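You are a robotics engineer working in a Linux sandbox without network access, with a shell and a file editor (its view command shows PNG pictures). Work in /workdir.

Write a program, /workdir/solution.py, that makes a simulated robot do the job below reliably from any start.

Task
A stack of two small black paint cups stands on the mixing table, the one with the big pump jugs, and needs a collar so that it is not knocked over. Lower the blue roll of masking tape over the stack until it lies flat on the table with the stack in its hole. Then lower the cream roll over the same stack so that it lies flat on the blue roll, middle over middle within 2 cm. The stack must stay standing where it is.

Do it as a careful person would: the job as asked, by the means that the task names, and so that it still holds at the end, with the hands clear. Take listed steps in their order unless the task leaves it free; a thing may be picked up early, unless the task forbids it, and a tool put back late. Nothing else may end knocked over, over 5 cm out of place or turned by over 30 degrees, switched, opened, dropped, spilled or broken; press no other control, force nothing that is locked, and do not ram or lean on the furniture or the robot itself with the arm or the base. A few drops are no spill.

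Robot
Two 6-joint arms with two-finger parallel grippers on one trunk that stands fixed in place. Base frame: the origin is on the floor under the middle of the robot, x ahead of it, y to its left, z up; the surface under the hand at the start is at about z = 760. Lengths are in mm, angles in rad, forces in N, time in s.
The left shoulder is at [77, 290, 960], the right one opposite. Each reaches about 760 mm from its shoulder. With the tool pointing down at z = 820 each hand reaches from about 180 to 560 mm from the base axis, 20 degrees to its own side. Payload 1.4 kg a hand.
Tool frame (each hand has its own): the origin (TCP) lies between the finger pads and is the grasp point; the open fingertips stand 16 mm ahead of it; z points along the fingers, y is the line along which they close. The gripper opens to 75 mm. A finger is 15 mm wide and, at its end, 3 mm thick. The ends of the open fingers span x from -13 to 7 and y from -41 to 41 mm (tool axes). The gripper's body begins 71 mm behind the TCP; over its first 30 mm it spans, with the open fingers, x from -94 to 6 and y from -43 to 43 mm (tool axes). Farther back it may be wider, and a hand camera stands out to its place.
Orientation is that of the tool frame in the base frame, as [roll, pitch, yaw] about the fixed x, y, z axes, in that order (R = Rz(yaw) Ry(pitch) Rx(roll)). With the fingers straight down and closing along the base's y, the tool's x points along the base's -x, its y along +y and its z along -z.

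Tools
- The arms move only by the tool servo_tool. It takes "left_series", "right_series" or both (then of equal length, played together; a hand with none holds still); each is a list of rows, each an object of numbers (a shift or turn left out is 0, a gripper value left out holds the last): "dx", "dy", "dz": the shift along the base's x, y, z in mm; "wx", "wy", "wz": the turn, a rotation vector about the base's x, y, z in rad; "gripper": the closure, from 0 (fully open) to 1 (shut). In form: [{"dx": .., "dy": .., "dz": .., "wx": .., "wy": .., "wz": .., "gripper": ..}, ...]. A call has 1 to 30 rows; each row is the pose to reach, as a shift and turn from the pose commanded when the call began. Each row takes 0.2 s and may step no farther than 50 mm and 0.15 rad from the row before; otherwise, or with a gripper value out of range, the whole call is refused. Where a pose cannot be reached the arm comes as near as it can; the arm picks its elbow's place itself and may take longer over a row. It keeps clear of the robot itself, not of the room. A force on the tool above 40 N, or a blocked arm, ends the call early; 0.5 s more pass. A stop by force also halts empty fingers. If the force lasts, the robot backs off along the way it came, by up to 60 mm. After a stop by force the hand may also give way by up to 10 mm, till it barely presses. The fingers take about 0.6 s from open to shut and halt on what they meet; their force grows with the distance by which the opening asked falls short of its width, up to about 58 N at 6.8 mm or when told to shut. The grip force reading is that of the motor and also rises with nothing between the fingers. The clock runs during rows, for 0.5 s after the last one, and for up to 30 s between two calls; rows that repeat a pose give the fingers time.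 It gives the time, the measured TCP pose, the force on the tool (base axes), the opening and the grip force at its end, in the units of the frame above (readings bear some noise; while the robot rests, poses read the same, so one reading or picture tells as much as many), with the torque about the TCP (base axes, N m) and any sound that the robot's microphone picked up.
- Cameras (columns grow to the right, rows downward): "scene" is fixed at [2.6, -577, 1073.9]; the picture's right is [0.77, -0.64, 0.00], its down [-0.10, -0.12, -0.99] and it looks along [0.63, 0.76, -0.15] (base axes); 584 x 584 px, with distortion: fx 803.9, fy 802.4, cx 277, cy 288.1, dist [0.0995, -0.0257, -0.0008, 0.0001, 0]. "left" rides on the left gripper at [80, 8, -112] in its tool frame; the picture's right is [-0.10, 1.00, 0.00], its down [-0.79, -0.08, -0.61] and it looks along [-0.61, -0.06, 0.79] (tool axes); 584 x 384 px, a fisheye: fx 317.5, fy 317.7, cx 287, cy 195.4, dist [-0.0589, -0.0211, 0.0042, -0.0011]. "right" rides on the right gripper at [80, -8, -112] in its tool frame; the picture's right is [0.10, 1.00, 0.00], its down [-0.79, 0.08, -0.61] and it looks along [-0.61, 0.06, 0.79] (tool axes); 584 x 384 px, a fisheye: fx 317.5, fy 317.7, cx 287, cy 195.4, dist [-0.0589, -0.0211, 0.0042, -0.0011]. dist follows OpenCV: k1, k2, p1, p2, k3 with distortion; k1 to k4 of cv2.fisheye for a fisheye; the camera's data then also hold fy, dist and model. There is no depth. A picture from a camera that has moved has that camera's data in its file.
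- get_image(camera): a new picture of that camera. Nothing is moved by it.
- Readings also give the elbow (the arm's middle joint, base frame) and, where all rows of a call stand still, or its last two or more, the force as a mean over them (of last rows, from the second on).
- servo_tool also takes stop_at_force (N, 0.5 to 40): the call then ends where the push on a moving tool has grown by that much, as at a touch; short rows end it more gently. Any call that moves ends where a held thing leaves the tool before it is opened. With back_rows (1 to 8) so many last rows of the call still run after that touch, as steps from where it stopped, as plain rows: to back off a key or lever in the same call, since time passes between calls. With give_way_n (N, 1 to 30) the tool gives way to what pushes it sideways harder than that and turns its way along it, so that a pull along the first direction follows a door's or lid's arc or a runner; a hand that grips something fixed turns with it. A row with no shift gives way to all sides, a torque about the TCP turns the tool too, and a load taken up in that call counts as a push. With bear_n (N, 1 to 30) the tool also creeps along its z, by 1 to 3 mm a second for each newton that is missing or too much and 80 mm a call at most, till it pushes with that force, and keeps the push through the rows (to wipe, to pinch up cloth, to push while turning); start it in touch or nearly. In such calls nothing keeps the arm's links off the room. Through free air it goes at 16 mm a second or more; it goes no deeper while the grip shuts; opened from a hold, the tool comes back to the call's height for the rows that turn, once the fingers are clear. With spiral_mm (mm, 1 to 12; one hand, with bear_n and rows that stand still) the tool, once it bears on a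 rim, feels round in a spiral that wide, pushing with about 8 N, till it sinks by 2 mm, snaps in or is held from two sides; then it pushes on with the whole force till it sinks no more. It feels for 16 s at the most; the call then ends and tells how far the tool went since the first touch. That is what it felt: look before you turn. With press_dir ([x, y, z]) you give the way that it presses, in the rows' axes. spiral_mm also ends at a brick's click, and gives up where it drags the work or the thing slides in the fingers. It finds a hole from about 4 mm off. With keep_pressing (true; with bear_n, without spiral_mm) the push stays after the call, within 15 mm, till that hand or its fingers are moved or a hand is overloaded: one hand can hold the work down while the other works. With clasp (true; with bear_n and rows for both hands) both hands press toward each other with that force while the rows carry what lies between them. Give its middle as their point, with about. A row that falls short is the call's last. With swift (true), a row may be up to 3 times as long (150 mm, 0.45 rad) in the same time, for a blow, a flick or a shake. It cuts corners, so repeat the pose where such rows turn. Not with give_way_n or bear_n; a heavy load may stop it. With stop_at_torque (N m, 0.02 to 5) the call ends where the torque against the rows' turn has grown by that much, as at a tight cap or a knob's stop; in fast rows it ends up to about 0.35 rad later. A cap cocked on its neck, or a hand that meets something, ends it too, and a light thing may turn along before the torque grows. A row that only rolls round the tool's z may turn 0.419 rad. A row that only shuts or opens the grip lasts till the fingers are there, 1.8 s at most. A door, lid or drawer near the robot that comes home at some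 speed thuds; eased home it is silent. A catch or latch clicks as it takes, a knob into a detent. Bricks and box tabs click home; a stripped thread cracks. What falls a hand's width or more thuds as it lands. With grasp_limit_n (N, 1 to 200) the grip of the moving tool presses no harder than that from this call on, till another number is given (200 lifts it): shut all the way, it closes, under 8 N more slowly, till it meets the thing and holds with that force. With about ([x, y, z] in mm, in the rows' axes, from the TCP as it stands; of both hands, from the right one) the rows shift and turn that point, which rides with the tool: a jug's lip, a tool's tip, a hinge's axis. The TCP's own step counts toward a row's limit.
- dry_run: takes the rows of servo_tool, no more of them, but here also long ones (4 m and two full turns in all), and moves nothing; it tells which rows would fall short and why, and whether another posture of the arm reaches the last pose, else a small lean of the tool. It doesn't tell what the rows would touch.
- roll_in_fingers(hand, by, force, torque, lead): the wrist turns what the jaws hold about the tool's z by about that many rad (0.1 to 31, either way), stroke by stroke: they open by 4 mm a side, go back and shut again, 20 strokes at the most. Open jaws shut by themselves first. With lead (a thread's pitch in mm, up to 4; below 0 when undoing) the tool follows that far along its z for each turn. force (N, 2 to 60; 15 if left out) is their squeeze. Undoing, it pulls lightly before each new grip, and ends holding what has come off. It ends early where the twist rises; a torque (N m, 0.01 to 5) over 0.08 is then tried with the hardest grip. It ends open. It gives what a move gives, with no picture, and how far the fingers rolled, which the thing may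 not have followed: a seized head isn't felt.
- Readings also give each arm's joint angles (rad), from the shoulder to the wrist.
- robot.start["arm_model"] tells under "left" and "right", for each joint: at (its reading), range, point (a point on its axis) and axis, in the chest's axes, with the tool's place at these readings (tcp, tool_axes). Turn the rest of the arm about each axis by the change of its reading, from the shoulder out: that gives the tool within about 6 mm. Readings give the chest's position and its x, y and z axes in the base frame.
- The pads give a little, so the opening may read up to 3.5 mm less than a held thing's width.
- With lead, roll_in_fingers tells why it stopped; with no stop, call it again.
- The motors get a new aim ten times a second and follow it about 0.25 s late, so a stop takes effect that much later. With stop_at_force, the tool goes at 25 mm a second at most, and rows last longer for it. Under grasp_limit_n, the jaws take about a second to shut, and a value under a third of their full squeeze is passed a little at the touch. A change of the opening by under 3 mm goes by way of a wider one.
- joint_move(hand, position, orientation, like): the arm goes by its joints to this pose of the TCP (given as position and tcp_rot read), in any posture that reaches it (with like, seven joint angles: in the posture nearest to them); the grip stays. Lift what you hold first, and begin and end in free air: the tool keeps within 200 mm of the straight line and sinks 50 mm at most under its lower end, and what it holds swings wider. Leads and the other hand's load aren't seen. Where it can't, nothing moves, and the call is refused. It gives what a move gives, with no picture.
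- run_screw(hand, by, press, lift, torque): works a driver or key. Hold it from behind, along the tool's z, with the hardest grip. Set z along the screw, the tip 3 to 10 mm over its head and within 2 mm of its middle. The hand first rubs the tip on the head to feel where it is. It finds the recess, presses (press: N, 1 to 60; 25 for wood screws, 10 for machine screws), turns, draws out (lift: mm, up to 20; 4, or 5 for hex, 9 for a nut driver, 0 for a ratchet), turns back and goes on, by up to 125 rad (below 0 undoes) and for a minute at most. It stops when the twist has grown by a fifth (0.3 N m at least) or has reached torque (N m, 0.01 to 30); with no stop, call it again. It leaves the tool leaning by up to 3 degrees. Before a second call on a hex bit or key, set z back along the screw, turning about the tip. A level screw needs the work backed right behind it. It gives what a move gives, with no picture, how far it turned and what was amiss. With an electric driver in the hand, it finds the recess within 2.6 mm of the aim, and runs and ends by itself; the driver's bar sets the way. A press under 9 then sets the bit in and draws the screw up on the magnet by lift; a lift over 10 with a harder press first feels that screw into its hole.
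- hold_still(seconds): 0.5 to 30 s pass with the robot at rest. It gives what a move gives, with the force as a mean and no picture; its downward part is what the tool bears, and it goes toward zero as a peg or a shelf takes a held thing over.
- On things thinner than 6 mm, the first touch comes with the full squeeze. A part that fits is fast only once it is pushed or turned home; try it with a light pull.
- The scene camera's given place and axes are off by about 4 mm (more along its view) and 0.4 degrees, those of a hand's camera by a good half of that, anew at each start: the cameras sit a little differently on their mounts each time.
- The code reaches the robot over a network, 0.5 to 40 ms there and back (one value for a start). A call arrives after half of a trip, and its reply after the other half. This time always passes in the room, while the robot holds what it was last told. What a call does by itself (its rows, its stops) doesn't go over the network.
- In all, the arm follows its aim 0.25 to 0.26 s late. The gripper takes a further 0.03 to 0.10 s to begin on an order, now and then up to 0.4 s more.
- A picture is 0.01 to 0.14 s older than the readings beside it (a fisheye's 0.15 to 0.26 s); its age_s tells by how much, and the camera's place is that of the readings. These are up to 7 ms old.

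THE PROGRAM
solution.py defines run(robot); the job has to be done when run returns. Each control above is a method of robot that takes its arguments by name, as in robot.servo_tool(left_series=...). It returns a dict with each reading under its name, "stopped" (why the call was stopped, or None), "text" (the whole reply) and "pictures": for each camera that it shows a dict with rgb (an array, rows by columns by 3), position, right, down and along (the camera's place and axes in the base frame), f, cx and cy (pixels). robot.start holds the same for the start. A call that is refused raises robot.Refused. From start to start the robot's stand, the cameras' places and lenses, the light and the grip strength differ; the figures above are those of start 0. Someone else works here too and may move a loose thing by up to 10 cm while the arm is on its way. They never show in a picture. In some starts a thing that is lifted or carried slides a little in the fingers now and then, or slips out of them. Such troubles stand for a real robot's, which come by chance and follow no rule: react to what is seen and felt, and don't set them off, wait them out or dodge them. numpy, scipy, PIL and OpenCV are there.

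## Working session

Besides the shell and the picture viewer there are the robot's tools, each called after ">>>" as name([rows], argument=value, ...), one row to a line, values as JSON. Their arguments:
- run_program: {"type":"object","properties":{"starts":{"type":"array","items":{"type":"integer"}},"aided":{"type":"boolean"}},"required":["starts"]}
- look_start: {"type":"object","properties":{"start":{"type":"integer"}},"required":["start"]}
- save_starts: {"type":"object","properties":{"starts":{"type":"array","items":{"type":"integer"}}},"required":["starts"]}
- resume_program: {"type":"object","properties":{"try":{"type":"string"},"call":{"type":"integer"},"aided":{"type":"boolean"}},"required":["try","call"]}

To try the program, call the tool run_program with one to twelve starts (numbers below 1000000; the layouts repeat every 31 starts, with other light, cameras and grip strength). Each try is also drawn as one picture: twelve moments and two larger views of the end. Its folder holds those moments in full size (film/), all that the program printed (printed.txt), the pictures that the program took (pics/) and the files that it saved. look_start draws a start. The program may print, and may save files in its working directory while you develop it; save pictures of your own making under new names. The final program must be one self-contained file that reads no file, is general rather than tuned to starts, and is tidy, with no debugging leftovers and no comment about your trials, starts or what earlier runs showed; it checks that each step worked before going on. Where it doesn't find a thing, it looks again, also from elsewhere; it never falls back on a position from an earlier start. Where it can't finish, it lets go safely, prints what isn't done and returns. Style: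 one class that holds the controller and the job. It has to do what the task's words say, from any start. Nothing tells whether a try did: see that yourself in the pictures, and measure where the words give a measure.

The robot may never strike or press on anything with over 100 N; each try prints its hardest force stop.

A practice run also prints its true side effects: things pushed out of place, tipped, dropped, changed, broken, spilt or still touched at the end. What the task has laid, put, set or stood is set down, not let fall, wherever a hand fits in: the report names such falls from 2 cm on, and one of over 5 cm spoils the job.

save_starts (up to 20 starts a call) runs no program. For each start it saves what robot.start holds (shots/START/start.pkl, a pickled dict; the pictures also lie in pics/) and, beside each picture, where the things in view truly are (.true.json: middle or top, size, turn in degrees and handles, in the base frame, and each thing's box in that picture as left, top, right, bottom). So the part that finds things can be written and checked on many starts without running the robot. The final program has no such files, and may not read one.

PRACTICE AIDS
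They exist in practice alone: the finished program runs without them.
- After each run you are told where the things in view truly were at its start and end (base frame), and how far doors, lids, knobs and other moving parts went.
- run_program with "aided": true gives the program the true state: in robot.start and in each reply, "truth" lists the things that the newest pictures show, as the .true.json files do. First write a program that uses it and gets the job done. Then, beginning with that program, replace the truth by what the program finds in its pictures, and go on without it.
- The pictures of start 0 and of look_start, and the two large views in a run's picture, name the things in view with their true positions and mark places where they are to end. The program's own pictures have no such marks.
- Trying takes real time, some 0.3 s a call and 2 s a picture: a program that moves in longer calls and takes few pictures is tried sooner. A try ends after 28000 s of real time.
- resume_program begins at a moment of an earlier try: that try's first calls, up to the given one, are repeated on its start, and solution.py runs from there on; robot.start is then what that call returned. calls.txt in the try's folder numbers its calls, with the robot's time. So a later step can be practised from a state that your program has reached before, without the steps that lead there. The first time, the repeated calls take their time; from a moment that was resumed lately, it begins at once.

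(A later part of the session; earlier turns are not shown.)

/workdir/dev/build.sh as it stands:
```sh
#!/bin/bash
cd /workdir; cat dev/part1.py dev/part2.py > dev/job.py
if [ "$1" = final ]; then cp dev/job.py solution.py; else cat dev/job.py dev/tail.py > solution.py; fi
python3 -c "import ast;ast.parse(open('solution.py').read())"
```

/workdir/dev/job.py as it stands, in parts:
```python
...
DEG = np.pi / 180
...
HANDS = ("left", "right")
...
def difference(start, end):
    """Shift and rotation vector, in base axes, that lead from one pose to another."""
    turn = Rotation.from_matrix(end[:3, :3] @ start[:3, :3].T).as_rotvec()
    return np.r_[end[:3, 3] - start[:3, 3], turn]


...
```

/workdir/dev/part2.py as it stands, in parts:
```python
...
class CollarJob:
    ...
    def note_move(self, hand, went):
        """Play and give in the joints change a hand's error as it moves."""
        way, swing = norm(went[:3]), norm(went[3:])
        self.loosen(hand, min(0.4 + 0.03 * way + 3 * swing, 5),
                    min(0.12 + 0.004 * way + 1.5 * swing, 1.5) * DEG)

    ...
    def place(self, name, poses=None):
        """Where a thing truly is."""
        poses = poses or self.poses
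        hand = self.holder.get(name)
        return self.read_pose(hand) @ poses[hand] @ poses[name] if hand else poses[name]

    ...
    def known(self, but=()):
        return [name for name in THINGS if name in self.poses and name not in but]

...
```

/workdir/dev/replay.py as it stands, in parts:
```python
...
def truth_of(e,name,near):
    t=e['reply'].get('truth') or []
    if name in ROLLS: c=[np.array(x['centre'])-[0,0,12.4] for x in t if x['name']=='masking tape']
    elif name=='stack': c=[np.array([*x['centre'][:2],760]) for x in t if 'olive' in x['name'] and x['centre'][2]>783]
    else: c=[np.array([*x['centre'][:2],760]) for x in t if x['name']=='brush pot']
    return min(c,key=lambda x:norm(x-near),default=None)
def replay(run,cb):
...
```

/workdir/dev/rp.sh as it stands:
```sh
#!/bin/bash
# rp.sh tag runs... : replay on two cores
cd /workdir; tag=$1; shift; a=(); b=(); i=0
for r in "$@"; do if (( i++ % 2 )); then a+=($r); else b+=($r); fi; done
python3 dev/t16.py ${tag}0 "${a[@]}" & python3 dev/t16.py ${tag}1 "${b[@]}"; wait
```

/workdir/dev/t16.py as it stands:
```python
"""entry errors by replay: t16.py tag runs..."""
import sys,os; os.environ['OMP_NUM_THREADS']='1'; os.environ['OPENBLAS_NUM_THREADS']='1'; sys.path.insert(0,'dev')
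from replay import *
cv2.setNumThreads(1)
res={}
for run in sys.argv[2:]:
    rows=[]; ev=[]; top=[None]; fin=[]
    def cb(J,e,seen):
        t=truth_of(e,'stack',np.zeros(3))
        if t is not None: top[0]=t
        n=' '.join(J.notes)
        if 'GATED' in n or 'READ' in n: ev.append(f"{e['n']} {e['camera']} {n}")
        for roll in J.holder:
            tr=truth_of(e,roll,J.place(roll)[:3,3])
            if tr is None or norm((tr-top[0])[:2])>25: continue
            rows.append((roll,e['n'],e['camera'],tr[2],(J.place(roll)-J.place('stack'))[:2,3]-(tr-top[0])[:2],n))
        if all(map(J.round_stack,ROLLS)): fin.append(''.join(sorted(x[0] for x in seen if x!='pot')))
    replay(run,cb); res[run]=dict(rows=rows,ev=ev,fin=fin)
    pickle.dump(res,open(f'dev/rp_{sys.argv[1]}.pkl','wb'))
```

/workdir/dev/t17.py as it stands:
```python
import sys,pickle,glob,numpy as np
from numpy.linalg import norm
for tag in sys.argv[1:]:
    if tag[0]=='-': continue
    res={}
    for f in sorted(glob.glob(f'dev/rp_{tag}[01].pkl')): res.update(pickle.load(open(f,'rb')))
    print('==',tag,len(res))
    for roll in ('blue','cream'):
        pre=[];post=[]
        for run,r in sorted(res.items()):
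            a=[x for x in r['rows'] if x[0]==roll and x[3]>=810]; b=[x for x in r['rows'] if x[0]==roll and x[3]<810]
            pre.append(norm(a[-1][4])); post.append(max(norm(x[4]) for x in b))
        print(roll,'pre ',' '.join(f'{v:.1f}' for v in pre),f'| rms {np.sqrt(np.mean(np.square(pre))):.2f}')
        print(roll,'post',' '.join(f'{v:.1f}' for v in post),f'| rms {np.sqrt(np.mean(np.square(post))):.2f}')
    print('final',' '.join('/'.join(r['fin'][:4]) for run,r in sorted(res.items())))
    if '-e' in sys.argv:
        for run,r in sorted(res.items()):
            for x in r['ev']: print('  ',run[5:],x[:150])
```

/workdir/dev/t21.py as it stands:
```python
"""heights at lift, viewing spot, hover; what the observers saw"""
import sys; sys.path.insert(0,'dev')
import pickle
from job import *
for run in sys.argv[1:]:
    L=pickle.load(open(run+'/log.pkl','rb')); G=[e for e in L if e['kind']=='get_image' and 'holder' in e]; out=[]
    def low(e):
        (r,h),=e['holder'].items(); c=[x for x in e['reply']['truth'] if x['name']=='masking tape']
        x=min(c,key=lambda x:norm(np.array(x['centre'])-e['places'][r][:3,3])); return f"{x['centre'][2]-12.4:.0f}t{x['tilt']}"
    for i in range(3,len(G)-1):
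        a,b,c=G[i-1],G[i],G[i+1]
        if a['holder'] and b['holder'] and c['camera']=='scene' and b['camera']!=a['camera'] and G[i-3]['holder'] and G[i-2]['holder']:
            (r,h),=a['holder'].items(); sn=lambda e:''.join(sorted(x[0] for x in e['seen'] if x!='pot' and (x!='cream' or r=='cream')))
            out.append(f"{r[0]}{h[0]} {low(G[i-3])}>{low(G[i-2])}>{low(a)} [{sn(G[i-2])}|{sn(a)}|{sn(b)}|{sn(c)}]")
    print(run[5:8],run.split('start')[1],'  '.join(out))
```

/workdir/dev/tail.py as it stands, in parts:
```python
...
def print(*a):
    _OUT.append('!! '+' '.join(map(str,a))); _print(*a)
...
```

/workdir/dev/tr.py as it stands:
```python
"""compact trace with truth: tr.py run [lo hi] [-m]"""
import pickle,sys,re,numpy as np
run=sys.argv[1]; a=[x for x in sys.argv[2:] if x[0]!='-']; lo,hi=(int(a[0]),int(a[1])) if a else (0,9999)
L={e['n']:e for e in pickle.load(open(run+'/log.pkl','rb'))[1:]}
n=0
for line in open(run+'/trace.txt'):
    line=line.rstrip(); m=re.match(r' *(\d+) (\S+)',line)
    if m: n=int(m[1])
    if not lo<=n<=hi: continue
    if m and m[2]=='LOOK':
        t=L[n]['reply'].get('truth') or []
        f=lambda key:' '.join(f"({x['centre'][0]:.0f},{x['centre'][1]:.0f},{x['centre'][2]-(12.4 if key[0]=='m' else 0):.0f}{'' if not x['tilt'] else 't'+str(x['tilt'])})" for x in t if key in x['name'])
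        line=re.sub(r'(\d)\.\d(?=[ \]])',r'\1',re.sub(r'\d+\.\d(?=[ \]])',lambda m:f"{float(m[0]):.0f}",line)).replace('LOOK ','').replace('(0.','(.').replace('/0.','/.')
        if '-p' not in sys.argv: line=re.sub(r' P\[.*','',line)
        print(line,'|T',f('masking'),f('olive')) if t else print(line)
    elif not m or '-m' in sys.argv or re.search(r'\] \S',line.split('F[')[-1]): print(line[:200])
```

```bash
cd /workdir && python3 dev/ev.py runs/020_start* | cut -c1-700; python3 dev/t21.py runs/020_start*; python3 dev/t19.py runs/020_start*
```

```text
020_start32 [b:r1,h36,l31] !! RELOCATED blue want [599. -66. 776.] is [602. -64. 776.] [c:l-1,h-35,l31] !! RELOCATED cream want [597.  72. 776.] is [593.  62. 781.] !! STALE blue [b:r1,h16,l31] [b:r1,h44,l31] !! STACK BELIEF [-28.  90.   0.] !! STALE cream [c:l-1,h-35,l31] [c:l-1,h-33,l34] !! Done: both rolls lie flat round the stack.
     entry: b off 1.0 err 0.5 | c off 1.4 err 0.5  max cup tilt 0  slides 
020_start33 [b:l-1,h-53,l31] !! RELOCATED blue want [582. -14. 776.] is [581. -13. 776.] [c:l-1,h-51,l31] 49:row 8 (left hand): LEFT [c:l-1,h-30,l31] !! RELOCATED cream want [623. 120. 776.] is [623. 117. 776.] !! STALE blue [b:l-1,h-53,l31] [b:r1,h29,l34] !! STACK BELIEF [-17.  14.   0.] !! STALE cream [c:l-1,h-21,l31] [c:l-1,h-28,l31] !! Done: both rolls lie flat round the stack.
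     entry: b off 2.8 err 0.5 | c off 1.0 err 1.1  max cup tilt 0  slides 
020_start35 [b:l-1,h-56,l34] !! RELOCATED blue want [571. -63. 776.] is [571. -64. 776.] [c:l-1,h-45,l31] !! RELOCATED cream want [617.  80. 776.] is [616.  79. 775.] !! STALE blue [b:l-1,h-56,l34] [b:r1,h25,l31] !! STACK BELIEF [-20. -12.   0.] !! STALE cream [c:l-1,h-25,l31] [c:l-1,h-32,l34] !! Done: both rolls lie flat round the stack.
     entry: b off 1.0 err 0.4 | c off 2.2 err 0.2  max cup tilt 0  slides 
020_start38 [b:l-1,h-57,l34] !! RELOCATED blue want [566. -62. 776.] is [568. -65. 778.] [c:l-1,h-45,l31] !! RELOCATED cream want [622.  68. 776.] is [622.  64. 778.] !! STALE blue [b:l-1,h-57,l34] [b:r1,h25,l31] !! STACK BELIEF [-44. -19.   0.] !! STALE cream [c:l-1,h-25,l31] [c:l-1,h-43,l34] !! Done: both rolls lie flat round the stack.
     entry: b off 1.0 err 1.0 | c off 3.0 err 1.5  max cup tilt 0  slides 
020_start40 [b:l-1,h-51,l37] 17:row 1 (left hand): LEFT [b:l-1,h-51,l34] !! RELOCATED blue want [595. -15. 776.] is [591. -14. 775.] [c:l-1,h-59,l34] !! RELOCATED cream want [650. 123. 776.] is [652. 121. 776.] !! STALE blue [b:l-1,h-51,l37] !! STACK BELIEF [-83.  -3.   0.] !! STALE cream [c:l-1,h-29,l34] [c:l-1,h-37,l37] !! Done: both rolls lie flat round the stack.
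     entry: b off 2.2 err 0.4 | c off 2.8 err 1.6  max cup tilt 0  slides 
020_start41 [b:l-1,h-57,l34] !! RELOCATED blue want [559. -64. 776.] is [559. -66. 777.] [c:l-1,h-45,l31] !! RELOCATED cream want [520.  93. 776.] is [520.  93. 777.] !! STALE blue [b:l-1,h-57,l34] !! STACK BELIEF [-45. -40.   0.] !! STALE cream [c:l-1,h-25,l31] [c:l-1,h-24,l31] !! Done: both rolls lie flat round the stack.
     entry: b off 3.0 err 1.1 | c off 3.6 err 1.8  max cup tilt 0  slides 
020 32 br 840t1>839t1>841t2 [bs|bs|bs|bs]  cl 841t3>832t2>842t1 [bcs|bcs|bs|bs]
020 33 br 842t3>844t2>844t2 [bs|bs|bs|bs]  cl 855t1>835t2>846t1 [bcs|bc|bs|bs]
020 35 br 855t1>846t1>845t1 [bs|bs|bs|bs]  br 845t1>845t1>843t1 [bs|bs|bs|bs]  cl 859t1>829t0>845t0 [bcs|bcs|bcs|bcs]
020 38 br 845t0>843t2>845t2 [bs|bs|bs|bs]  cl 854t1>829t3>844t1 [bcs|bcs|bs|bcs]
020 40 bl 836t0>846t0>848t1 [bs|bs|bs|bs]  cl 854t1>833t2>847t1 [bcs|bcs|bs|bcs]
020 41 bl 830t3>834t1>839t1 [bs|bs|bs|s]  cl 838t3>845t1>845t0 [bcs|bc|bs|bs]
020_start32  blue  right lean 31 tcp over roll 23.6 off(ahead,fing) 0.2 6.3  nudged before 0 at release -0.5 -4.1
020_start32  cream left  lean 34 tcp over roll 24.8 off(ahead,fing) 2.4 1.8  nudged before 4 at release 0.7 -4.4
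020_start33  blue  right lean 34 tcp over roll 24.8 off(ahead,fing) 4.7 7.7  nudged before 0 at release 0.2 -3.6
020_start33  cream left  lean 32 tcp over roll 25.7 off(ahead,fing) 2.9 1.1  nudged before 4 at release 1.0 -4.4
020_start35  blue  right lean 32 tcp over roll 28.3 off(ahead,fing) 3.8 6.0  nudged before 0 at release 1.1 -4.9
020_start38  blue  right lean 31 tcp over roll 23.7 off(ahead,fing) -0.2 7.3  nudged before 0 at release -0.1 -4.1
020_start38  cream left  lean 34 tcp over roll 27.0 off(ahead,fing) 3.4 3.8  nudged before 4 at release 0.4 -2.2
020_start40  blue  left  lean 35 tcp over roll 25.3 off(ahead,fing) -0.1 7.8  nudged before 0 at release -0.2 -5.0
020_start41  blue  left  lean 35 tcp over roll 24.1 off(ahead,fing) -0.4 7.6  nudged before 0 at release -0.0 -4.5
```

```bash
cd /workdir && n=$(grep -B1 "RELOCATED cream" runs/020_start32/trace.txt | head -1 | awk '{print $1}'); python3 dev/tr.py runs/020_start32 $((n-26)) $((n+12)) -m | sed 's/ [sS]\[3[-0-9 ]*\]\(([^)]*)\)\?//; s/(390,-150,7[0-9]*)//g' | cut -c1-170
```

```text
 48 left B[602 -63 775]0.3d(.85/.52) C[570 59 775]0.3d(.81/.89) |T (601,-61,776) (569,62,776)  
 49 t84.3 l d[-1.0 0.7 -3.4] -> [542.7, 27.1, 792.2] w46.0 F[-2 1 1]
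 50 left B[602 -63 775]0.3d(.85/.49) C[570 59 775]0.3d(.81/.86) |T (601,-61,776) (569,62,776)  
 51 t86.4 l d[0.0 0.0 0.0] -> [544.0, 26.7, 791.7] w18.4 F[-1 1 1]
 52 t88.5 l d[0.0 0.0 63.2] -> [535.8, 31.2, 832.2] w18.4 F[0 1 -4]
 53 t89.9 l d[5.5 -3.0 22.6] -> [544.7, 26.7, 864.0] w18.4 F[-5 3 -4]
 54 t91.0 l d[25.4 13.4 -6.5] -> [570.8, 36.8, 867.2] w18.4 F[3 -3 2]
 55 t92.4 l d[1.3 0.8 -9.0] -> [569.8, 37.6, 856.8] w18.4 F[-0 -0 1]
 56 t93.8 l d[2.0 0.3 -9.0] -> [572.7, 38.4, 847.8] w18.4 F[-6 2 -0]
 57 t95.1 l d[-0.0 -0.3 -9.0] -> [572.6, 38.4, 840.3] w18.4 F[-1 0 1]
 58 t96.5 l d[0.1 -0.3 -9.0] -> [573.5, 37.6, 833.4] w18.4 F[-1 1 2]
 59 t97.8 l d[-0.5 0.3 -9.0] -> [572.6, 38.2, 824.0] w18.4 F[-1 0 1]
 60 t99.2 l d[0.1 -0.1 -9.0] -> [572.8, 37.8, 814.1] w18.5 F[0 -0 0]
 61 t100.5 l d[-0.1 0.2 -9.0] -> [573.0, 38.0, 805.7] w18.5 F[1 0 1]
 62 t101.9 l d[-0.2 0.0 -9.0] -> [571.2, 38.9, 794.4] w18.5 F[-4 1 1]
 63 t103.0 l d[0.0 -0.0 -4.0] -> [572.3, 38.6, 792.6] w18.5 F[-1 0 0]
 64 t104.2 l d[0.0 -0.0 -3.0] -> [573.0, 37.7, 792.3] w18.5 F[-2 2 1]
 65 t105.3 l d[0.0 0.0 4.9] -> [572.9, 37.5, 792.0] w18.5 F[-7 3 1]
 66 t106.9 l d[0.0 0.0 0.0] -> [573.3, 37.7, 792.3] w46.3 F[-1 1 -1]
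 67 t108.2 l d[0.0 0.0 25.0] -> [570.1, 39.8, 799.1] w46.3 F[0 -0 -3]
 68 t109.4 l d[2.1 -1.4 18.1] -> [573.3, 38.6, 816.4] w46.3 F[2 -1 -3]
 69 t111.3 l d[0.0 0.0 56.6] -> [571.2, 39.7, 870.6] w46.3 F[10 -5 0]
 70 left b[604 -64 776]0.3d(.93/.96) C[592 72 771]1.9d(.93/.64) |T (601,-61,776) (596,71,776) 
 71 t118.1 l d[-287.5 292.5 110.0] -> [286.6, 329.2, 993.1] w46.3 F[-2 -3 -4]
 72 scene B[603 -63 776]0.3d(.98/.88) C[593 71 772]0.4d(.90/.94) |T (601,-61,776) (596,71,776)  
 73 left b[603 -62 776]0.2d(.47/1.00) C[600 56 784]1.6d(.90/1.00) |T (601,-61,776) (596,71,776)  
 74 right B[604 -62 776]0.2d(.75/1.00) C[593 62 781]1.5d(.76/.85) |T (601,-61,776) (596,71,776)  
!! RELOCATED cream want [597.  72. 776.] is [593.  62. 781.]
 75 scene B[604 -63 776]0.1d(.98/.88) C[598 68 777]0.9d(.89/.94) |T (601,-61,776) (596,71,776)  
 76 left b[604 -63 776]0.1d(.51/.91) C[599 68 778]1.1d(.91/1.00) S[410 -192 760](.91/1.00) |T (601,-61,776) (596,71,776)  
 77 right B[604 -63 776]0.2d(.75/1.00) C[598 68 777]1.1d(.73/.85) |T (601,-61,776) (596,71,776)  
!! STALE blue
PLAN blue right side 1 head 16 lean 31 cost 3.3
 78 t138.7 r d[176.8 299.2 -102.9] -> [467.6, -31.2, 900.7] w45.9 F[-4 -3 -1]
 79 right B[605 -64 777]0.5d(.93/.91) C[598 68 777]1.0d(.74/.88) |T (601,-61,776) (596,71,776)  
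 80 t145.2 r d[-176.8 -299.2 102.9] -> [288.6, -329.1, 997.3] w45.9 F[-1 2 -1]
 81 scene B[604 -63 777]0.2d(.98/.88) C[598 68 777]0.8d(.90/.94) |T (601,-61,776) (596,71,776)  
 82 left b[604 -63 777]0.2d(.52/.91) C[598 68 777]0.8d(.90/1.00) S[406 -184 760](.89/1.00) |T (601,-61,776) (596,71,776)  
 83 right B[603 -63 777]0.2d(.78/1.00) C[598 68 777]0.9d(.77/.85) |T (601,-61,776) (596,71,776)  
PLAN blue right side 1 head 44 lean 31 cost 9.4
 84 t156.8 r d[232.5 255.2 -103.2] -> [522.9, -77.2, 900.1] w45.9 F[-7 -3 -2]
 85 right B[603 -63 777]0.2d(.93/1.00) C[598 68 777]0.8d(.81/.86) |T (601,-61,776) (596,71,776)  
 86 t158.7 r d[49.3 46.2 -51.6] -> [573.9, -29.9, 851.7] w45.9 F[-8 -5 0]
```

```bash
cd /workdir && cat > dev/t22.py <<'EOF'
import sys; sys.path.insert(0,'dev')
from replay import *
lo,hi=int(sys.argv[2]),int(sys.argv[3])
def cb(J,e,seen):
    if e['n']>hi: sys.exit()
    if e['n']<lo: return
    errs=[]
    for n in J.known():
        t=truth_of(e,n,J.place(n)[:3,3])
        if t is not None: errs.append(f"{n[0]}{np.round(J.place(n)[:3,3]-t).astype(int)}")
    c=e['camera']; P=J.poses[c]
    print(e['n'],c,' '.join(J.notes),'|',' '.join(errs),'| corr',np.round(P[:3,3],0),np.round(Rotation.from_matrix(P[:3,:3]).as_rotvec()/DEG,1))
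replay(sys.argv[1],cb)
EOF
python3 dev/t22.py runs/020_start32 36 90; python3 dev/tr.py runs/020_start32 70 77 -p | cut -c1-260
```

```text
36 scene s+(0.66/1.00) b+(0.98/0.89) c+(0.88/1.00) p+(0.73/0.62) | b[ 1 -3  0] c[ 2 -4  0] s[ 3 -3  0] p[ 2 -3  0] | corr [-2. -1.  2.] [ 0.2 -0.   0.1]
37 left s+(0.94/1.00) c+(0.78/1.00) p+(0.93/0.57) | b[ 1 -3  0] c[ 2 -4 -1] s[ 2 -3  0] p[ 2 -3  0] | corr [ 0.  4. -8.] [-2.8 -3.2  4.4]
38 right s+(0.85/1.00) b+(0.77/1.00) c+(0.78/0.84) p+(0.73/1.00) | b[ 1 -3  0] c[ 2 -3 -1] s[ 1 -3  0] p[ 2 -3  0] | corr [ 5. -1. -8.] [ 1.6 -1.9 -1.2]
40 left b+(0.92/0.85) s+(0.87/1.00) c+(0.86/1.00) p+(0.88/0.79) | b[ 1 -2  0] c[ 1 -3  0] s[ 1 -3  0] p[ 2 -2  0] | corr [-2. -6. -8.] [ 0.5 -3.9  2.5]
42 left b+(0.84/0.77) c+(0.91/0.91) p+(0.74/0.79) | b[ 1 -2  0] c[ 1 -3 -1] s[ 1 -3  0] p[ 1 -3  0] | corr [-1. -5. -7.] [ 0.7 -3.9  2.2]
44 left b+(0.81/0.71) c+(0.86/0.92) p+(0.82/0.68) | b[ 1 -2  0] c[ 1 -3 -1] s[ 1 -3  0] p[ 1 -3  0] | corr [-1. -5. -7.] [ 0.7 -3.9  2.1]
46 left b+(0.78/0.58) c+(0.79/0.93) p+(0.92/0.55) | b[ 1 -2  0] c[ 1 -3 -1] s[ 1 -3  0] p[ 1 -3  0] | corr [-1. -5. -7.] [ 0.7 -3.9  2.1]
48 left b+(0.85/0.52) c+(0.81/0.89) p+(0.94/0.52) | b[ 1 -2  0] c[ 1 -3 -1] s[ 1 -3  0] p[ 1 -3  0] | corr [-1. -5. -7.] [ 0.7 -3.9  2.1]
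50 left b+(0.85/0.49) c+(0.81/0.86) p+(0.83/0.47) | b[ 1 -2  0] c[ 1 -3 -1] s[ 1 -3 -1] p[ 1 -3  0] | corr [-1. -5. -7.] [ 0.7 -3.9  2.1]
70 left b-GATED(0.93/0.96) c+(0.93/0.64) p+(0.77/1.00) | b[ 3 -3  0] c[-3  1 -4] s[ 3 -3  0] p[ 3 -3  0] | corr [-15.  -2. -13.] [ 0.9 -5.3  1.7]
72 scene s+(0.64/1.00) b+(0.98/0.88) c+(0.90/0.94) p+(0.70/0.61) | b[ 2 -2  0] c[-3  0 -3] s[ 3 -2  0] p[ 2 -2  1] | corr [-1. -0.  2.] [0.3 0.1 0. ]
73 left s+(0.81/1.00) c-GATED(0.89/1.00) c-GATED(0.89/1.00) c+(0.89/1.00) READOPT cream | b[ 2 -2  0] c[  4 -14   9] s[ 3 -2  0] p[ 2 -2  0] | corr [-13.  -3. -10.] [-2.3 -3.4  2.9]
74 right s+(0.76/1.00) b+(0.75/1.00) c+(0.76/0.85) p+(0.69/1.00) | b[ 2 -2  1] c[-3 -9  5] s[ 1 -1 -1] p[ 3 -2  0] | corr [ 5. -2. -9.] [ 1.5 -1.9 -1.1]
75 scene b+(0.98/0.88) c+(0.89/0.94) s+(0.64/1.00) p+(0.72/0.61) | b[ 3 -2  1] c[ 2 -3  2] s[ 3 -2 -1] p[ 3 -2  1] | corr [-2.  0.  2.] [ 0.3  0.  -0.1]
76 left c+(0.91/1.00) s-GATED(0.91/1.00) s+(0.91/1.00) READOPT stack | b[ 3 -2  1] c[ 3 -4  2] s[ 20 -42   0] p[ 4 -2  1] | corr [ -6.  -4. -17.] [-2.8 -2.7  1.4]
77 right b+(0.75/1.00) c+(0.73/0.85) s-GATED(0.75/1.00) s+(0.75/1.00) READOPT stack p+(0.73/1.00) | b[ 3 -2  1] c[ 2 -3  2] s[ 3 -1  0] p[ 4 -2  1] | corr [ 4. -4. -9.] [ 1.4 -1.9 -1.2]
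79 right c+(0.74/0.89) b+(0.94/0.90) p+(0.80/0.77) | b[ 2 -2  1] c[ 2 -3  1] s[3 0 0] p[ 3 -2  1] | corr [ 1.  3. -5.] [-0.6 -0.9  0.8]
81 scene b+(0.98/0.88) c+(0.89/0.94) s+(0.65/1.00) p+(0.75/0.61) | b[ 2 -2  1] c[ 2 -3  1] s[ 2 -1  0] p[ 3 -3  1] | corr [-3.  1.  3.] [ 0.3  0.1 -0. ]
82 left c+(0.90/1.00) s-GATED(0.90/1.00) s+(0.90/1.00) READOPT stack p+(0.88/0.55) | b[ 2 -2  1] c[ 2 -3  1] s[ 16 -34   0] p[ 3 -3  1] | corr [ -6.  -5. -17.] [-3.  -2.4  1.8]
83 right b+(0.78/1.00) c+(0.78/0.85) s-GATED(0.78/1.00) s-GATED(0.78/1.00) s+(0.78/1.00) READOPT stack p+(0.70/1.00) | b[ 2 -2  1] c[ 1 -3  1] s[0 0 0] p[ 3 -2  1] | corr [  3.   1. -10.] [ 1.6 -1.7 -0.7]
85 right c+(0.80/0.86) b+(0.94/1.00) | b[ 2 -2  1] c[ 2 -3  1] s[1 1 0] p[ 3 -2  1] | corr [ 3.  0. -6.] [ 0.3 -1.6  0.3]
87 right c+(0.78/0.82) b+(0.91/0.89) | b[ 2 -2  1] c[ 2 -3  1] s[1 0 0] p[ 3 -2  1] | corr [ 4. -0. -5.] [ 0.2 -1.6  0.2]
89 right c+(0.79/0.72) b+(0.87/0.92) | b[ 2 -2  1] c[ 2 -3  1] s[1 0 0] p[ 3 -2  1] | corr [ 5. -0. -4.] [ 0.2 -1.5  0.2]
 70 left b[604 -64 776]0.3d(.93/.96) C[592 72 771]1.9d(.93/.64) s[393 -153 760](.32/.95) P[568 -218 760](.77/1.00) |T (601,-61,776) (596,71,776) (390,-150,796)
 72 scene B[603 -63 776]0.3d(.98/.88) C[593 71 772]0.4d(.90/.94) S[394 -152 760](.64/1.00) P[567 -217 761](.73/.62) |T (601,-61,776) (596,71,776) (390,-150,796) (390,-150,771)
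 73 left b[603 -62 776]0.2d(.47/1.00) C[600 56 784]1.6d(.90/1.00) S[393 -152 760](.81/1.00) |T (601,-61,776) (596,71,776) (390,-150,796) (390,-150,771)
 74 right B[604 -62 776]0.2d(.75/1.00) C[593 62 781]1.5d(.76/.85) S[391 -152 759](.76/1.00) P[568 -217 760](.69/1.00) |T (601,-61,776) (596,71,776) (390,-150,796) (390,-150,771)
!! RELOCATED cream want [597.  72. 776.] is [593.  62. 781.]
 75 scene B[604 -63 776]0.1d(.98/.88) C[598 68 777]0.9d(.89/.94) S[393 -152 759](.64/1.00) P[568 -217 761](.74/.62) |T (601,-61,776) (596,71,776) (390,-150,796) (390,-150,771)
 76 left b[604 -63 776]0.1d(.51/.91) C[599 68 778]1.1d(.91/1.00) S[410 -192 760](.91/1.00) |T (601,-61,776) (596,71,776) (390,-150,796) (390,-150,771)
 77 right B[604 -63 776]0.2d(.75/1.00) C[598 68 777]1.1d(.73/.85) S[393 -151 760](.75/1.00) P[569 -217 761](.73/1.00) |T (601,-61,776) (596,71,776) (390,-150,796) (390,-150,771)
!! STALE blue
PLAN blue right side 1 head 16 lean 31 cost 3.3
```

```bash
cd /workdir && cat > dev/t23.py <<'EOF'
"""change of the hand's correction against the move"""
import sys; sys.path.insert(0,'dev')
import pickle
from job import *
R=[]
for run in sys.argv[1:]:
    L=pickle.load(open(run+'/log.pkl','rb')); last={}; nm={'left':0,'right':0}
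    for e in L[1:]:
        if e['kind']=='servo_tool':
            for h in HANDS: nm[h]+=h+'_series' in e['kw']
        if e['kind']!='get_image' or e['camera']=='scene' or 'seen' not in e: continue
        h=e['camera']
        if len(e['seen']-set(e['holder']))<2: continue
        if h in last and nm[h]>0 and nm[h]<=3:
            A,P=last[h]; d=difference(A,e['anchor']); c=inv(P)@e['poses'][h]
            R.append((norm(d[:3]),norm(d[3:])/DEG,*c[:3,3],*Rotation.from_matrix(c[:3,:3]).as_rotvec()/DEG))
        last[h]=(e['anchor'],e['poses'][h]); nm[h]=0
R=np.array(R)
for lo,hi in ((0,15),(15,40),(40,100),(100,200),(200,300),(300,400),(400,700)):
    m=(R[:,0]>=lo)&(R[:,0]<hi)
    if m.any(): print(lo,hi,m.sum(),'swing %.0f'%R[m,1].mean(),'rms',np.sqrt((R[m,2:]**2).mean(0)).round(1),'max',abs(R[m,2:]).max(0).round(1),'model %.1f %.2f'%(min(.4+.03*R[m,0].mean()+3*R[m,1].mean()*DEG,5),min(.12+.004*R[m,0].mean()+1.5*R[m,1].mean()*DEG,1.5)))
EOF
python3 dev/t23.py runs/01[789]_start* runs/020_start*
```

```text
0 15 177 swing 0 rms [0.4 0.3 0.3 0.  0.1 0.1] max [2.  1.2 2.2 0.2 0.3 0.5] model 0.7 0.17
15 40 239 swing 1 rms [0.5 0.3 0.3 0.  0.1 0. ] max [5.1 1.6 2.7 0.1 0.4 0.2] model 1.0 0.20
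40 100 140 swing 2 rms [1.  1.6 1.  0.2 0.2 0.2] max [3.1 6.2 3.2 0.6 1.1 0.6] model 3.0 0.52
100 200 23 swing 23 rms [2.6 3.5 2.2 1.2 1.  0.6] max [5.3 8.  6.  3.5 3.2 1.7] model 5.0 1.32
200 300 11 swing 20 rms [3.8 3.5 2.6 1.2 1.2 0.8] max [5.5 8.2 4.1 2.2 2.3 1.6] model 5.0 1.50
300 400 148 swing 17 rms [5.  4.3 2.5 1.7 2.2 1.1] max [15.2 10.5  7.3  4.2  4.4  2.4] model 5.0 1.50
400 700 92 swing 12 rms [5.6 3.8 2.8 1.9 2.6 1.3] max [13.2  9.5  6.3  4.8  5.8  3.8] model 5.0 1.50
```

```bash
cd /workdir && python3 - <<'EOF'
s=open('dev/part2.py').read()
def rep(a,b):
    global s
    assert s.count(a)==1,(s.count(a),a)
    s=s.replace(a,b)
rep("""min(0.4 + 0.03 * way + 3 * swing, 5),
                    min(0.12 + 0.004 * way + 1.5 * swing, 1.5) * DEG)""","""min(0.4 + 0.03 * way + 3 * swing, 7),
                    min(0.1 + 0.006 * way + 3 * swing, 3) * DEG)""")
open('dev/part2.py','w').write(s)
EOF
dev/build.sh; python3 dev/t22.py runs/020_start32 68 84; (dev/rp.sh v2 runs/017_start* runs/018_start*; python3 dev/t17.py v1; python3 dev/t17.py v2 -e) > dev/rp.out 2>&1
```

```text
70 left b+(0.93/0.96) c+(0.93/0.67) p+(0.76/1.00) | b[ 2 -1  0] c[ 0 -1 -1] s[ 2 -2 -1] p[ 3 -2  1] | corr [-17.  -4. -17.] [ 0.6 -7.   1.6]
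72 scene s+(0.65/1.00) b+(0.98/0.89) c+(0.90/0.94) p+(0.70/0.61) | b[ 1 -1  0] c[ 0 -1 -1] s[ 2 -2 -1] p[ 3 -2  1] | corr [-1.  0.  2.] [0.3 0.  0. ]
73 left s+(0.95/1.00) c+(0.89/1.00) | b[ 1 -1  0] c[ 0 -1 -1] s[ 2 -2 -1] p[ 2 -2  1] | corr [ -6.  -3. -13.] [-3.5 -2.3  4. ]
74 right s+(0.76/1.00) b+(0.77/1.00) c+(0.76/0.85) p+(0.70/1.00) | b[ 1 -1  0] c[ 0 -2  0] s[ 0 -2 -1] p[ 2 -2  1] | corr [ 6. -3. -9.] [ 1.3 -1.9 -1.3]
75 scene b+(0.98/0.89) c+(0.91/0.94) s+(0.64/1.00) p+(0.73/0.61) | b[ 0 -1  0] c[ 0 -2  0] s[ 0 -2 -1] p[ 2 -2  1] | corr [-1.  1.  3.] [ 0.4 -0.  -0.1]
76 left c+(0.92/1.00) s+(0.86/1.00) | b[ 0 -1  0] c[ 0 -2  0] s[ 0 -2 -1] p[ 2 -2  1] | corr [ -3.   0. -15.] [-3.3 -2.5  4.4]
77 right b+(0.75/1.00) c+(0.72/0.86) s+(0.73/1.00) p+(0.73/1.00) | b[ 0 -1  0] c[ 0 -2  0] s[ 0 -2 -1] p[ 2 -3  1] | corr [  6.  -3. -10.] [ 1.4 -2.  -1.3]
79 right c+(0.75/0.89) b+(0.93/0.90) p+(0.81/0.77) | b[ 0 -1  0] c[-1 -1  0] s[ 0 -2 -1] p[ 1 -2  1] | corr [ 4.  3. -5.] [-1.  -1.   0.6]
81 scene b+(0.98/0.89) c+(0.92/0.94) s+(0.65/1.00) p+(0.73/0.61) | b[ 0 -1  0] c[ 0 -1  0] s[ 0 -2 -1] p[ 1 -2  1] | corr [-1.  1.  3.] [ 0.4 -0.  -0.1]
82 left c+(0.88/1.00) s+(0.90/1.00) p+(0.87/0.53) | b[ 0 -1  0] c[-1 -2  0] s[-1 -2 -1] p[ 1 -2  1] | corr [ -2.   2. -15.] [-3.1 -2.6  4.5]
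83 right b+(0.78/1.00) c+(0.76/0.85) s+(0.81/1.00) p+(0.70/1.00) | b[ 0 -1  0] c[-1 -1  0] s[-1 -2 -1] p[ 1 -2  1] | corr [  7.  -2. -10.] [ 1.3 -1.9 -1.3]
Still running in the background as job /tmp/bash_jobs.1000/ae5218d91996 (pid 5250).
```

```bash
cd /workdir && cat dev/rp.out; cat /tmp/bash_jobs.1000/ae5218d91996/stdout | tail -30; cat /tmp/bash_jobs.1000/ae5218d91996/stderr | tail; cat dev/build.sh; wc -l dev/part1.py dev/part2.py
```

```text
== v1 22
blue pre  0.9 1.6 1.2 1.4 1.6 1.0 0.7 0.6 0.6 0.5 1.2 1.3 1.3 0.2 0.7 1.3 0.6 0.6 1.7 1.2 0.0 0.6 | rms 1.04
blue post 1.4 2.8 1.3 1.3 2.4 1.6 1.3 1.4 0.9 1.2 0.9 1.7 1.2 1.1 1.4 1.5 1.1 0.6 1.2 1.9 0.6 0.8 | rms 1.43
cream pre  1.0 0.4 1.1 1.0 0.5 0.7 0.6 0.9 1.1 0.5 0.6 0.7 0.6 0.2 2.4 0.9 0.5 1.2 0.5 1.5 1.1 1.1 | rms 0.98
cream post 1.4 0.8 0.9 1.6 0.9 1.8 1.0 1.1 1.5 0.7 1.2 1.2 0.9 1.6 2.0 1.4 1.4 1.2 0.8 2.2 1.3 1.0 | rms 1.33
final cs/bcs/bc/bc cs/bc/bc/bcs cs/bc/bc/bcs cs/bc/c/bcs cs/bcs/c/bcs cs/bcs/c/bc cs/bcs/bc/bcs cs/bc/c/cs cs/bc/c/bcs cs/bc/bc/bcs cs/bcs/c/bcs cs/bcs/c/bcs cs/cs/cs/bc cs/bc/c/bcs cs/c/c/bcs cs/bc/bc/bcs cs/cs/c/bc cs/bc/bc/bcs cs/bc/bc/bcs cs/c/bcs/bcs cs/bcs/c/bcs cs/c/c/bcs
== v2 22
blue pre  0.9 1.6 1.4 1.4 1.7 0.9 0.4 0.4 0.3 0.5 1.2 1.2 1.3 0.4 0.6 1.3 0.7 0.6 1.7 1.2 0.1 0.6 | rms 1.04
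blue post 1.0 3.3 1.5 1.3 2.4 1.4 1.2 1.4 0.8 1.3 0.9 1.7 1.2 1.1 1.2 1.5 1.1 0.6 1.3 1.9 0.6 0.8 | rms 1.46
cream pre  1.0 0.5 1.1 0.9 0.5 0.2 0.5 0.6 1.0 0.4 0.6 0.8 0.6 0.1 2.5 1.0 0.4 1.0 0.5 1.4 1.1 1.0 | rms 0.95
cream post 1.5 1.3 0.8 1.5 0.8 1.4 0.9 1.3 1.5 1.1 1.8 1.4 0.9 1.6 2.2 1.4 1.4 1.0 0.8 2.1 1.4 0.9 | rms 1.37
final cs/bcs/c/bc cs/bc/c/bcs cs/bc/c/bcs cs/bc/c/bcs cs/bcs/c/bcs cs/bcs/c/bc cs/bcs/c/bcs cs/bc/c/bcs cs/bc/cs/bcs cs/bc/c/bcs cs/bcs/c/bcs cs/bcs/c/bcs cs/cs/cs/bc cs/bc/c/bcs cs/c/c/bcs cs/bc/bc/bcs cs/cs/c/bc cs/bc/c/bcs cs/bc/bc/bcs cs/c/cs/bcs cs/bcs/c/bcs cs/c/c/bcs
   017_start18 136 left c-GATED(0.87/0.85) c-GATED(0.87/0.85) c+(0.87/0.85) READOPT cream b+(0.90/0.35)
70 left b+(0.93/0.96) c+(0.93/0.67) p+(0.76/1.00) | b[ 2 -1  0] c[ 0 -1 -1] s[ 2 -2 -1] p[ 3 -2  1] | corr [-17.  -4. -17.] [ 0.6 -7.   1.6]
72 scene s+(0.65/1.00) b+(0.98/0.89) c+(0.90/0.94) p+(0.70/0.61) | b[ 1 -1  0] c[ 0 -1 -1] s[ 2 -2 -1] p[ 3 -2  1] | corr [-1.  0.  2.] [0.3 0.  0. ]
73 left s+(0.95/1.00) c+(0.89/1.00) | b[ 1 -1  0] c[ 0 -1 -1] s[ 2 -2 -1] p[ 2 -2  1] | corr [ -6.  -3. -13.] [-3.5 -2.3  4. ]
74 right s+(0.76/1.00) b+(0.77/1.00) c+(0.76/0.85) p+(0.70/1.00) | b[ 1 -1  0] c[ 0 -2  0] s[ 0 -2 -1] p[ 2 -2  1] | corr [ 6. -3. -9.] [ 1.3 -1.9 -1.3]
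75 scene b+(0.98/0.89) c+(0.91/0.94) s+(0.64/1.00) p+(0.73/0.61) | b[ 0 -1  0] c[ 0 -2  0] s[ 0 -2 -1] p[ 2 -2  1] | corr [-1.  1.  3.] [ 0.4 -0.  -0.1]
76 left c+(0.92/1.00) s+(0.86/1.00) | b[ 0 -1  0] c[ 0 -2  0] s[ 0 -2 -1] p[ 2 -2  1] | corr [ -3.   0. -15.] [-3.3 -2.5  4.4]
77 right b+(0.75/1.00) c+(0.72/0.86) s+(0.73/1.00) p+(0.73/1.00) | b[ 0 -1  0] c[ 0 -2  0] s[ 0 -2 -1] p[ 2 -3  1] | corr [  6.  -3. -10.] [ 1.4 -2.  -1.3]
79 right c+(0.75/0.89) b+(0.93/0.90) p+(0.81/0.77) | b[ 0 -1  0] c[-1 -1  0] s[ 0 -2 -1] p[ 1 -2  1] | corr [ 4.  3. -5.] [-1.  -1.   0.6]
81 scene b+(0.98/0.89) c+(0.92/0.94) s+(0.65/1.00) p+(0.73/0.61) | b[ 0 -1  0] c[ 0 -1  0] s[ 0 -2 -1] p[ 1 -2  1] | corr [-1.  1.  3.] [ 0.4 -0.  -0.1]
82 left c+(0.88/1.00) s+(0.90/1.00) p+(0.87/0.53) | b[ 0 -1  0] c[-1 -2  0] s[-1 -2 -1] p[ 1 -2  1] | corr [ -2.   2. -15.] [-3.1 -2.6  4.5]
83 right b+(0.78/1.00) c+(0.76/0.85) s+(0.81/1.00) p+(0.70/1.00) | b[ 0 -1  0] c[-1 -1  0] s[-1 -2 -1] p[ 1 -2  1] | corr [  7.  -2. -10.] [ 1.3 -1.9 -1.3]
#!/bin/bash
cd /workdir; cat dev/part1.py dev/part2.py > dev/job.py
if [ "$1" = final ]; then cp dev/job.py solution.py; else cat dev/job.py dev/tail.py > solution.py; fi
python3 -c "import ast;ast.parse(open('solution.py').read())"
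  424 dev/part1.py
  604 dev/part2.py
 1028 total
```

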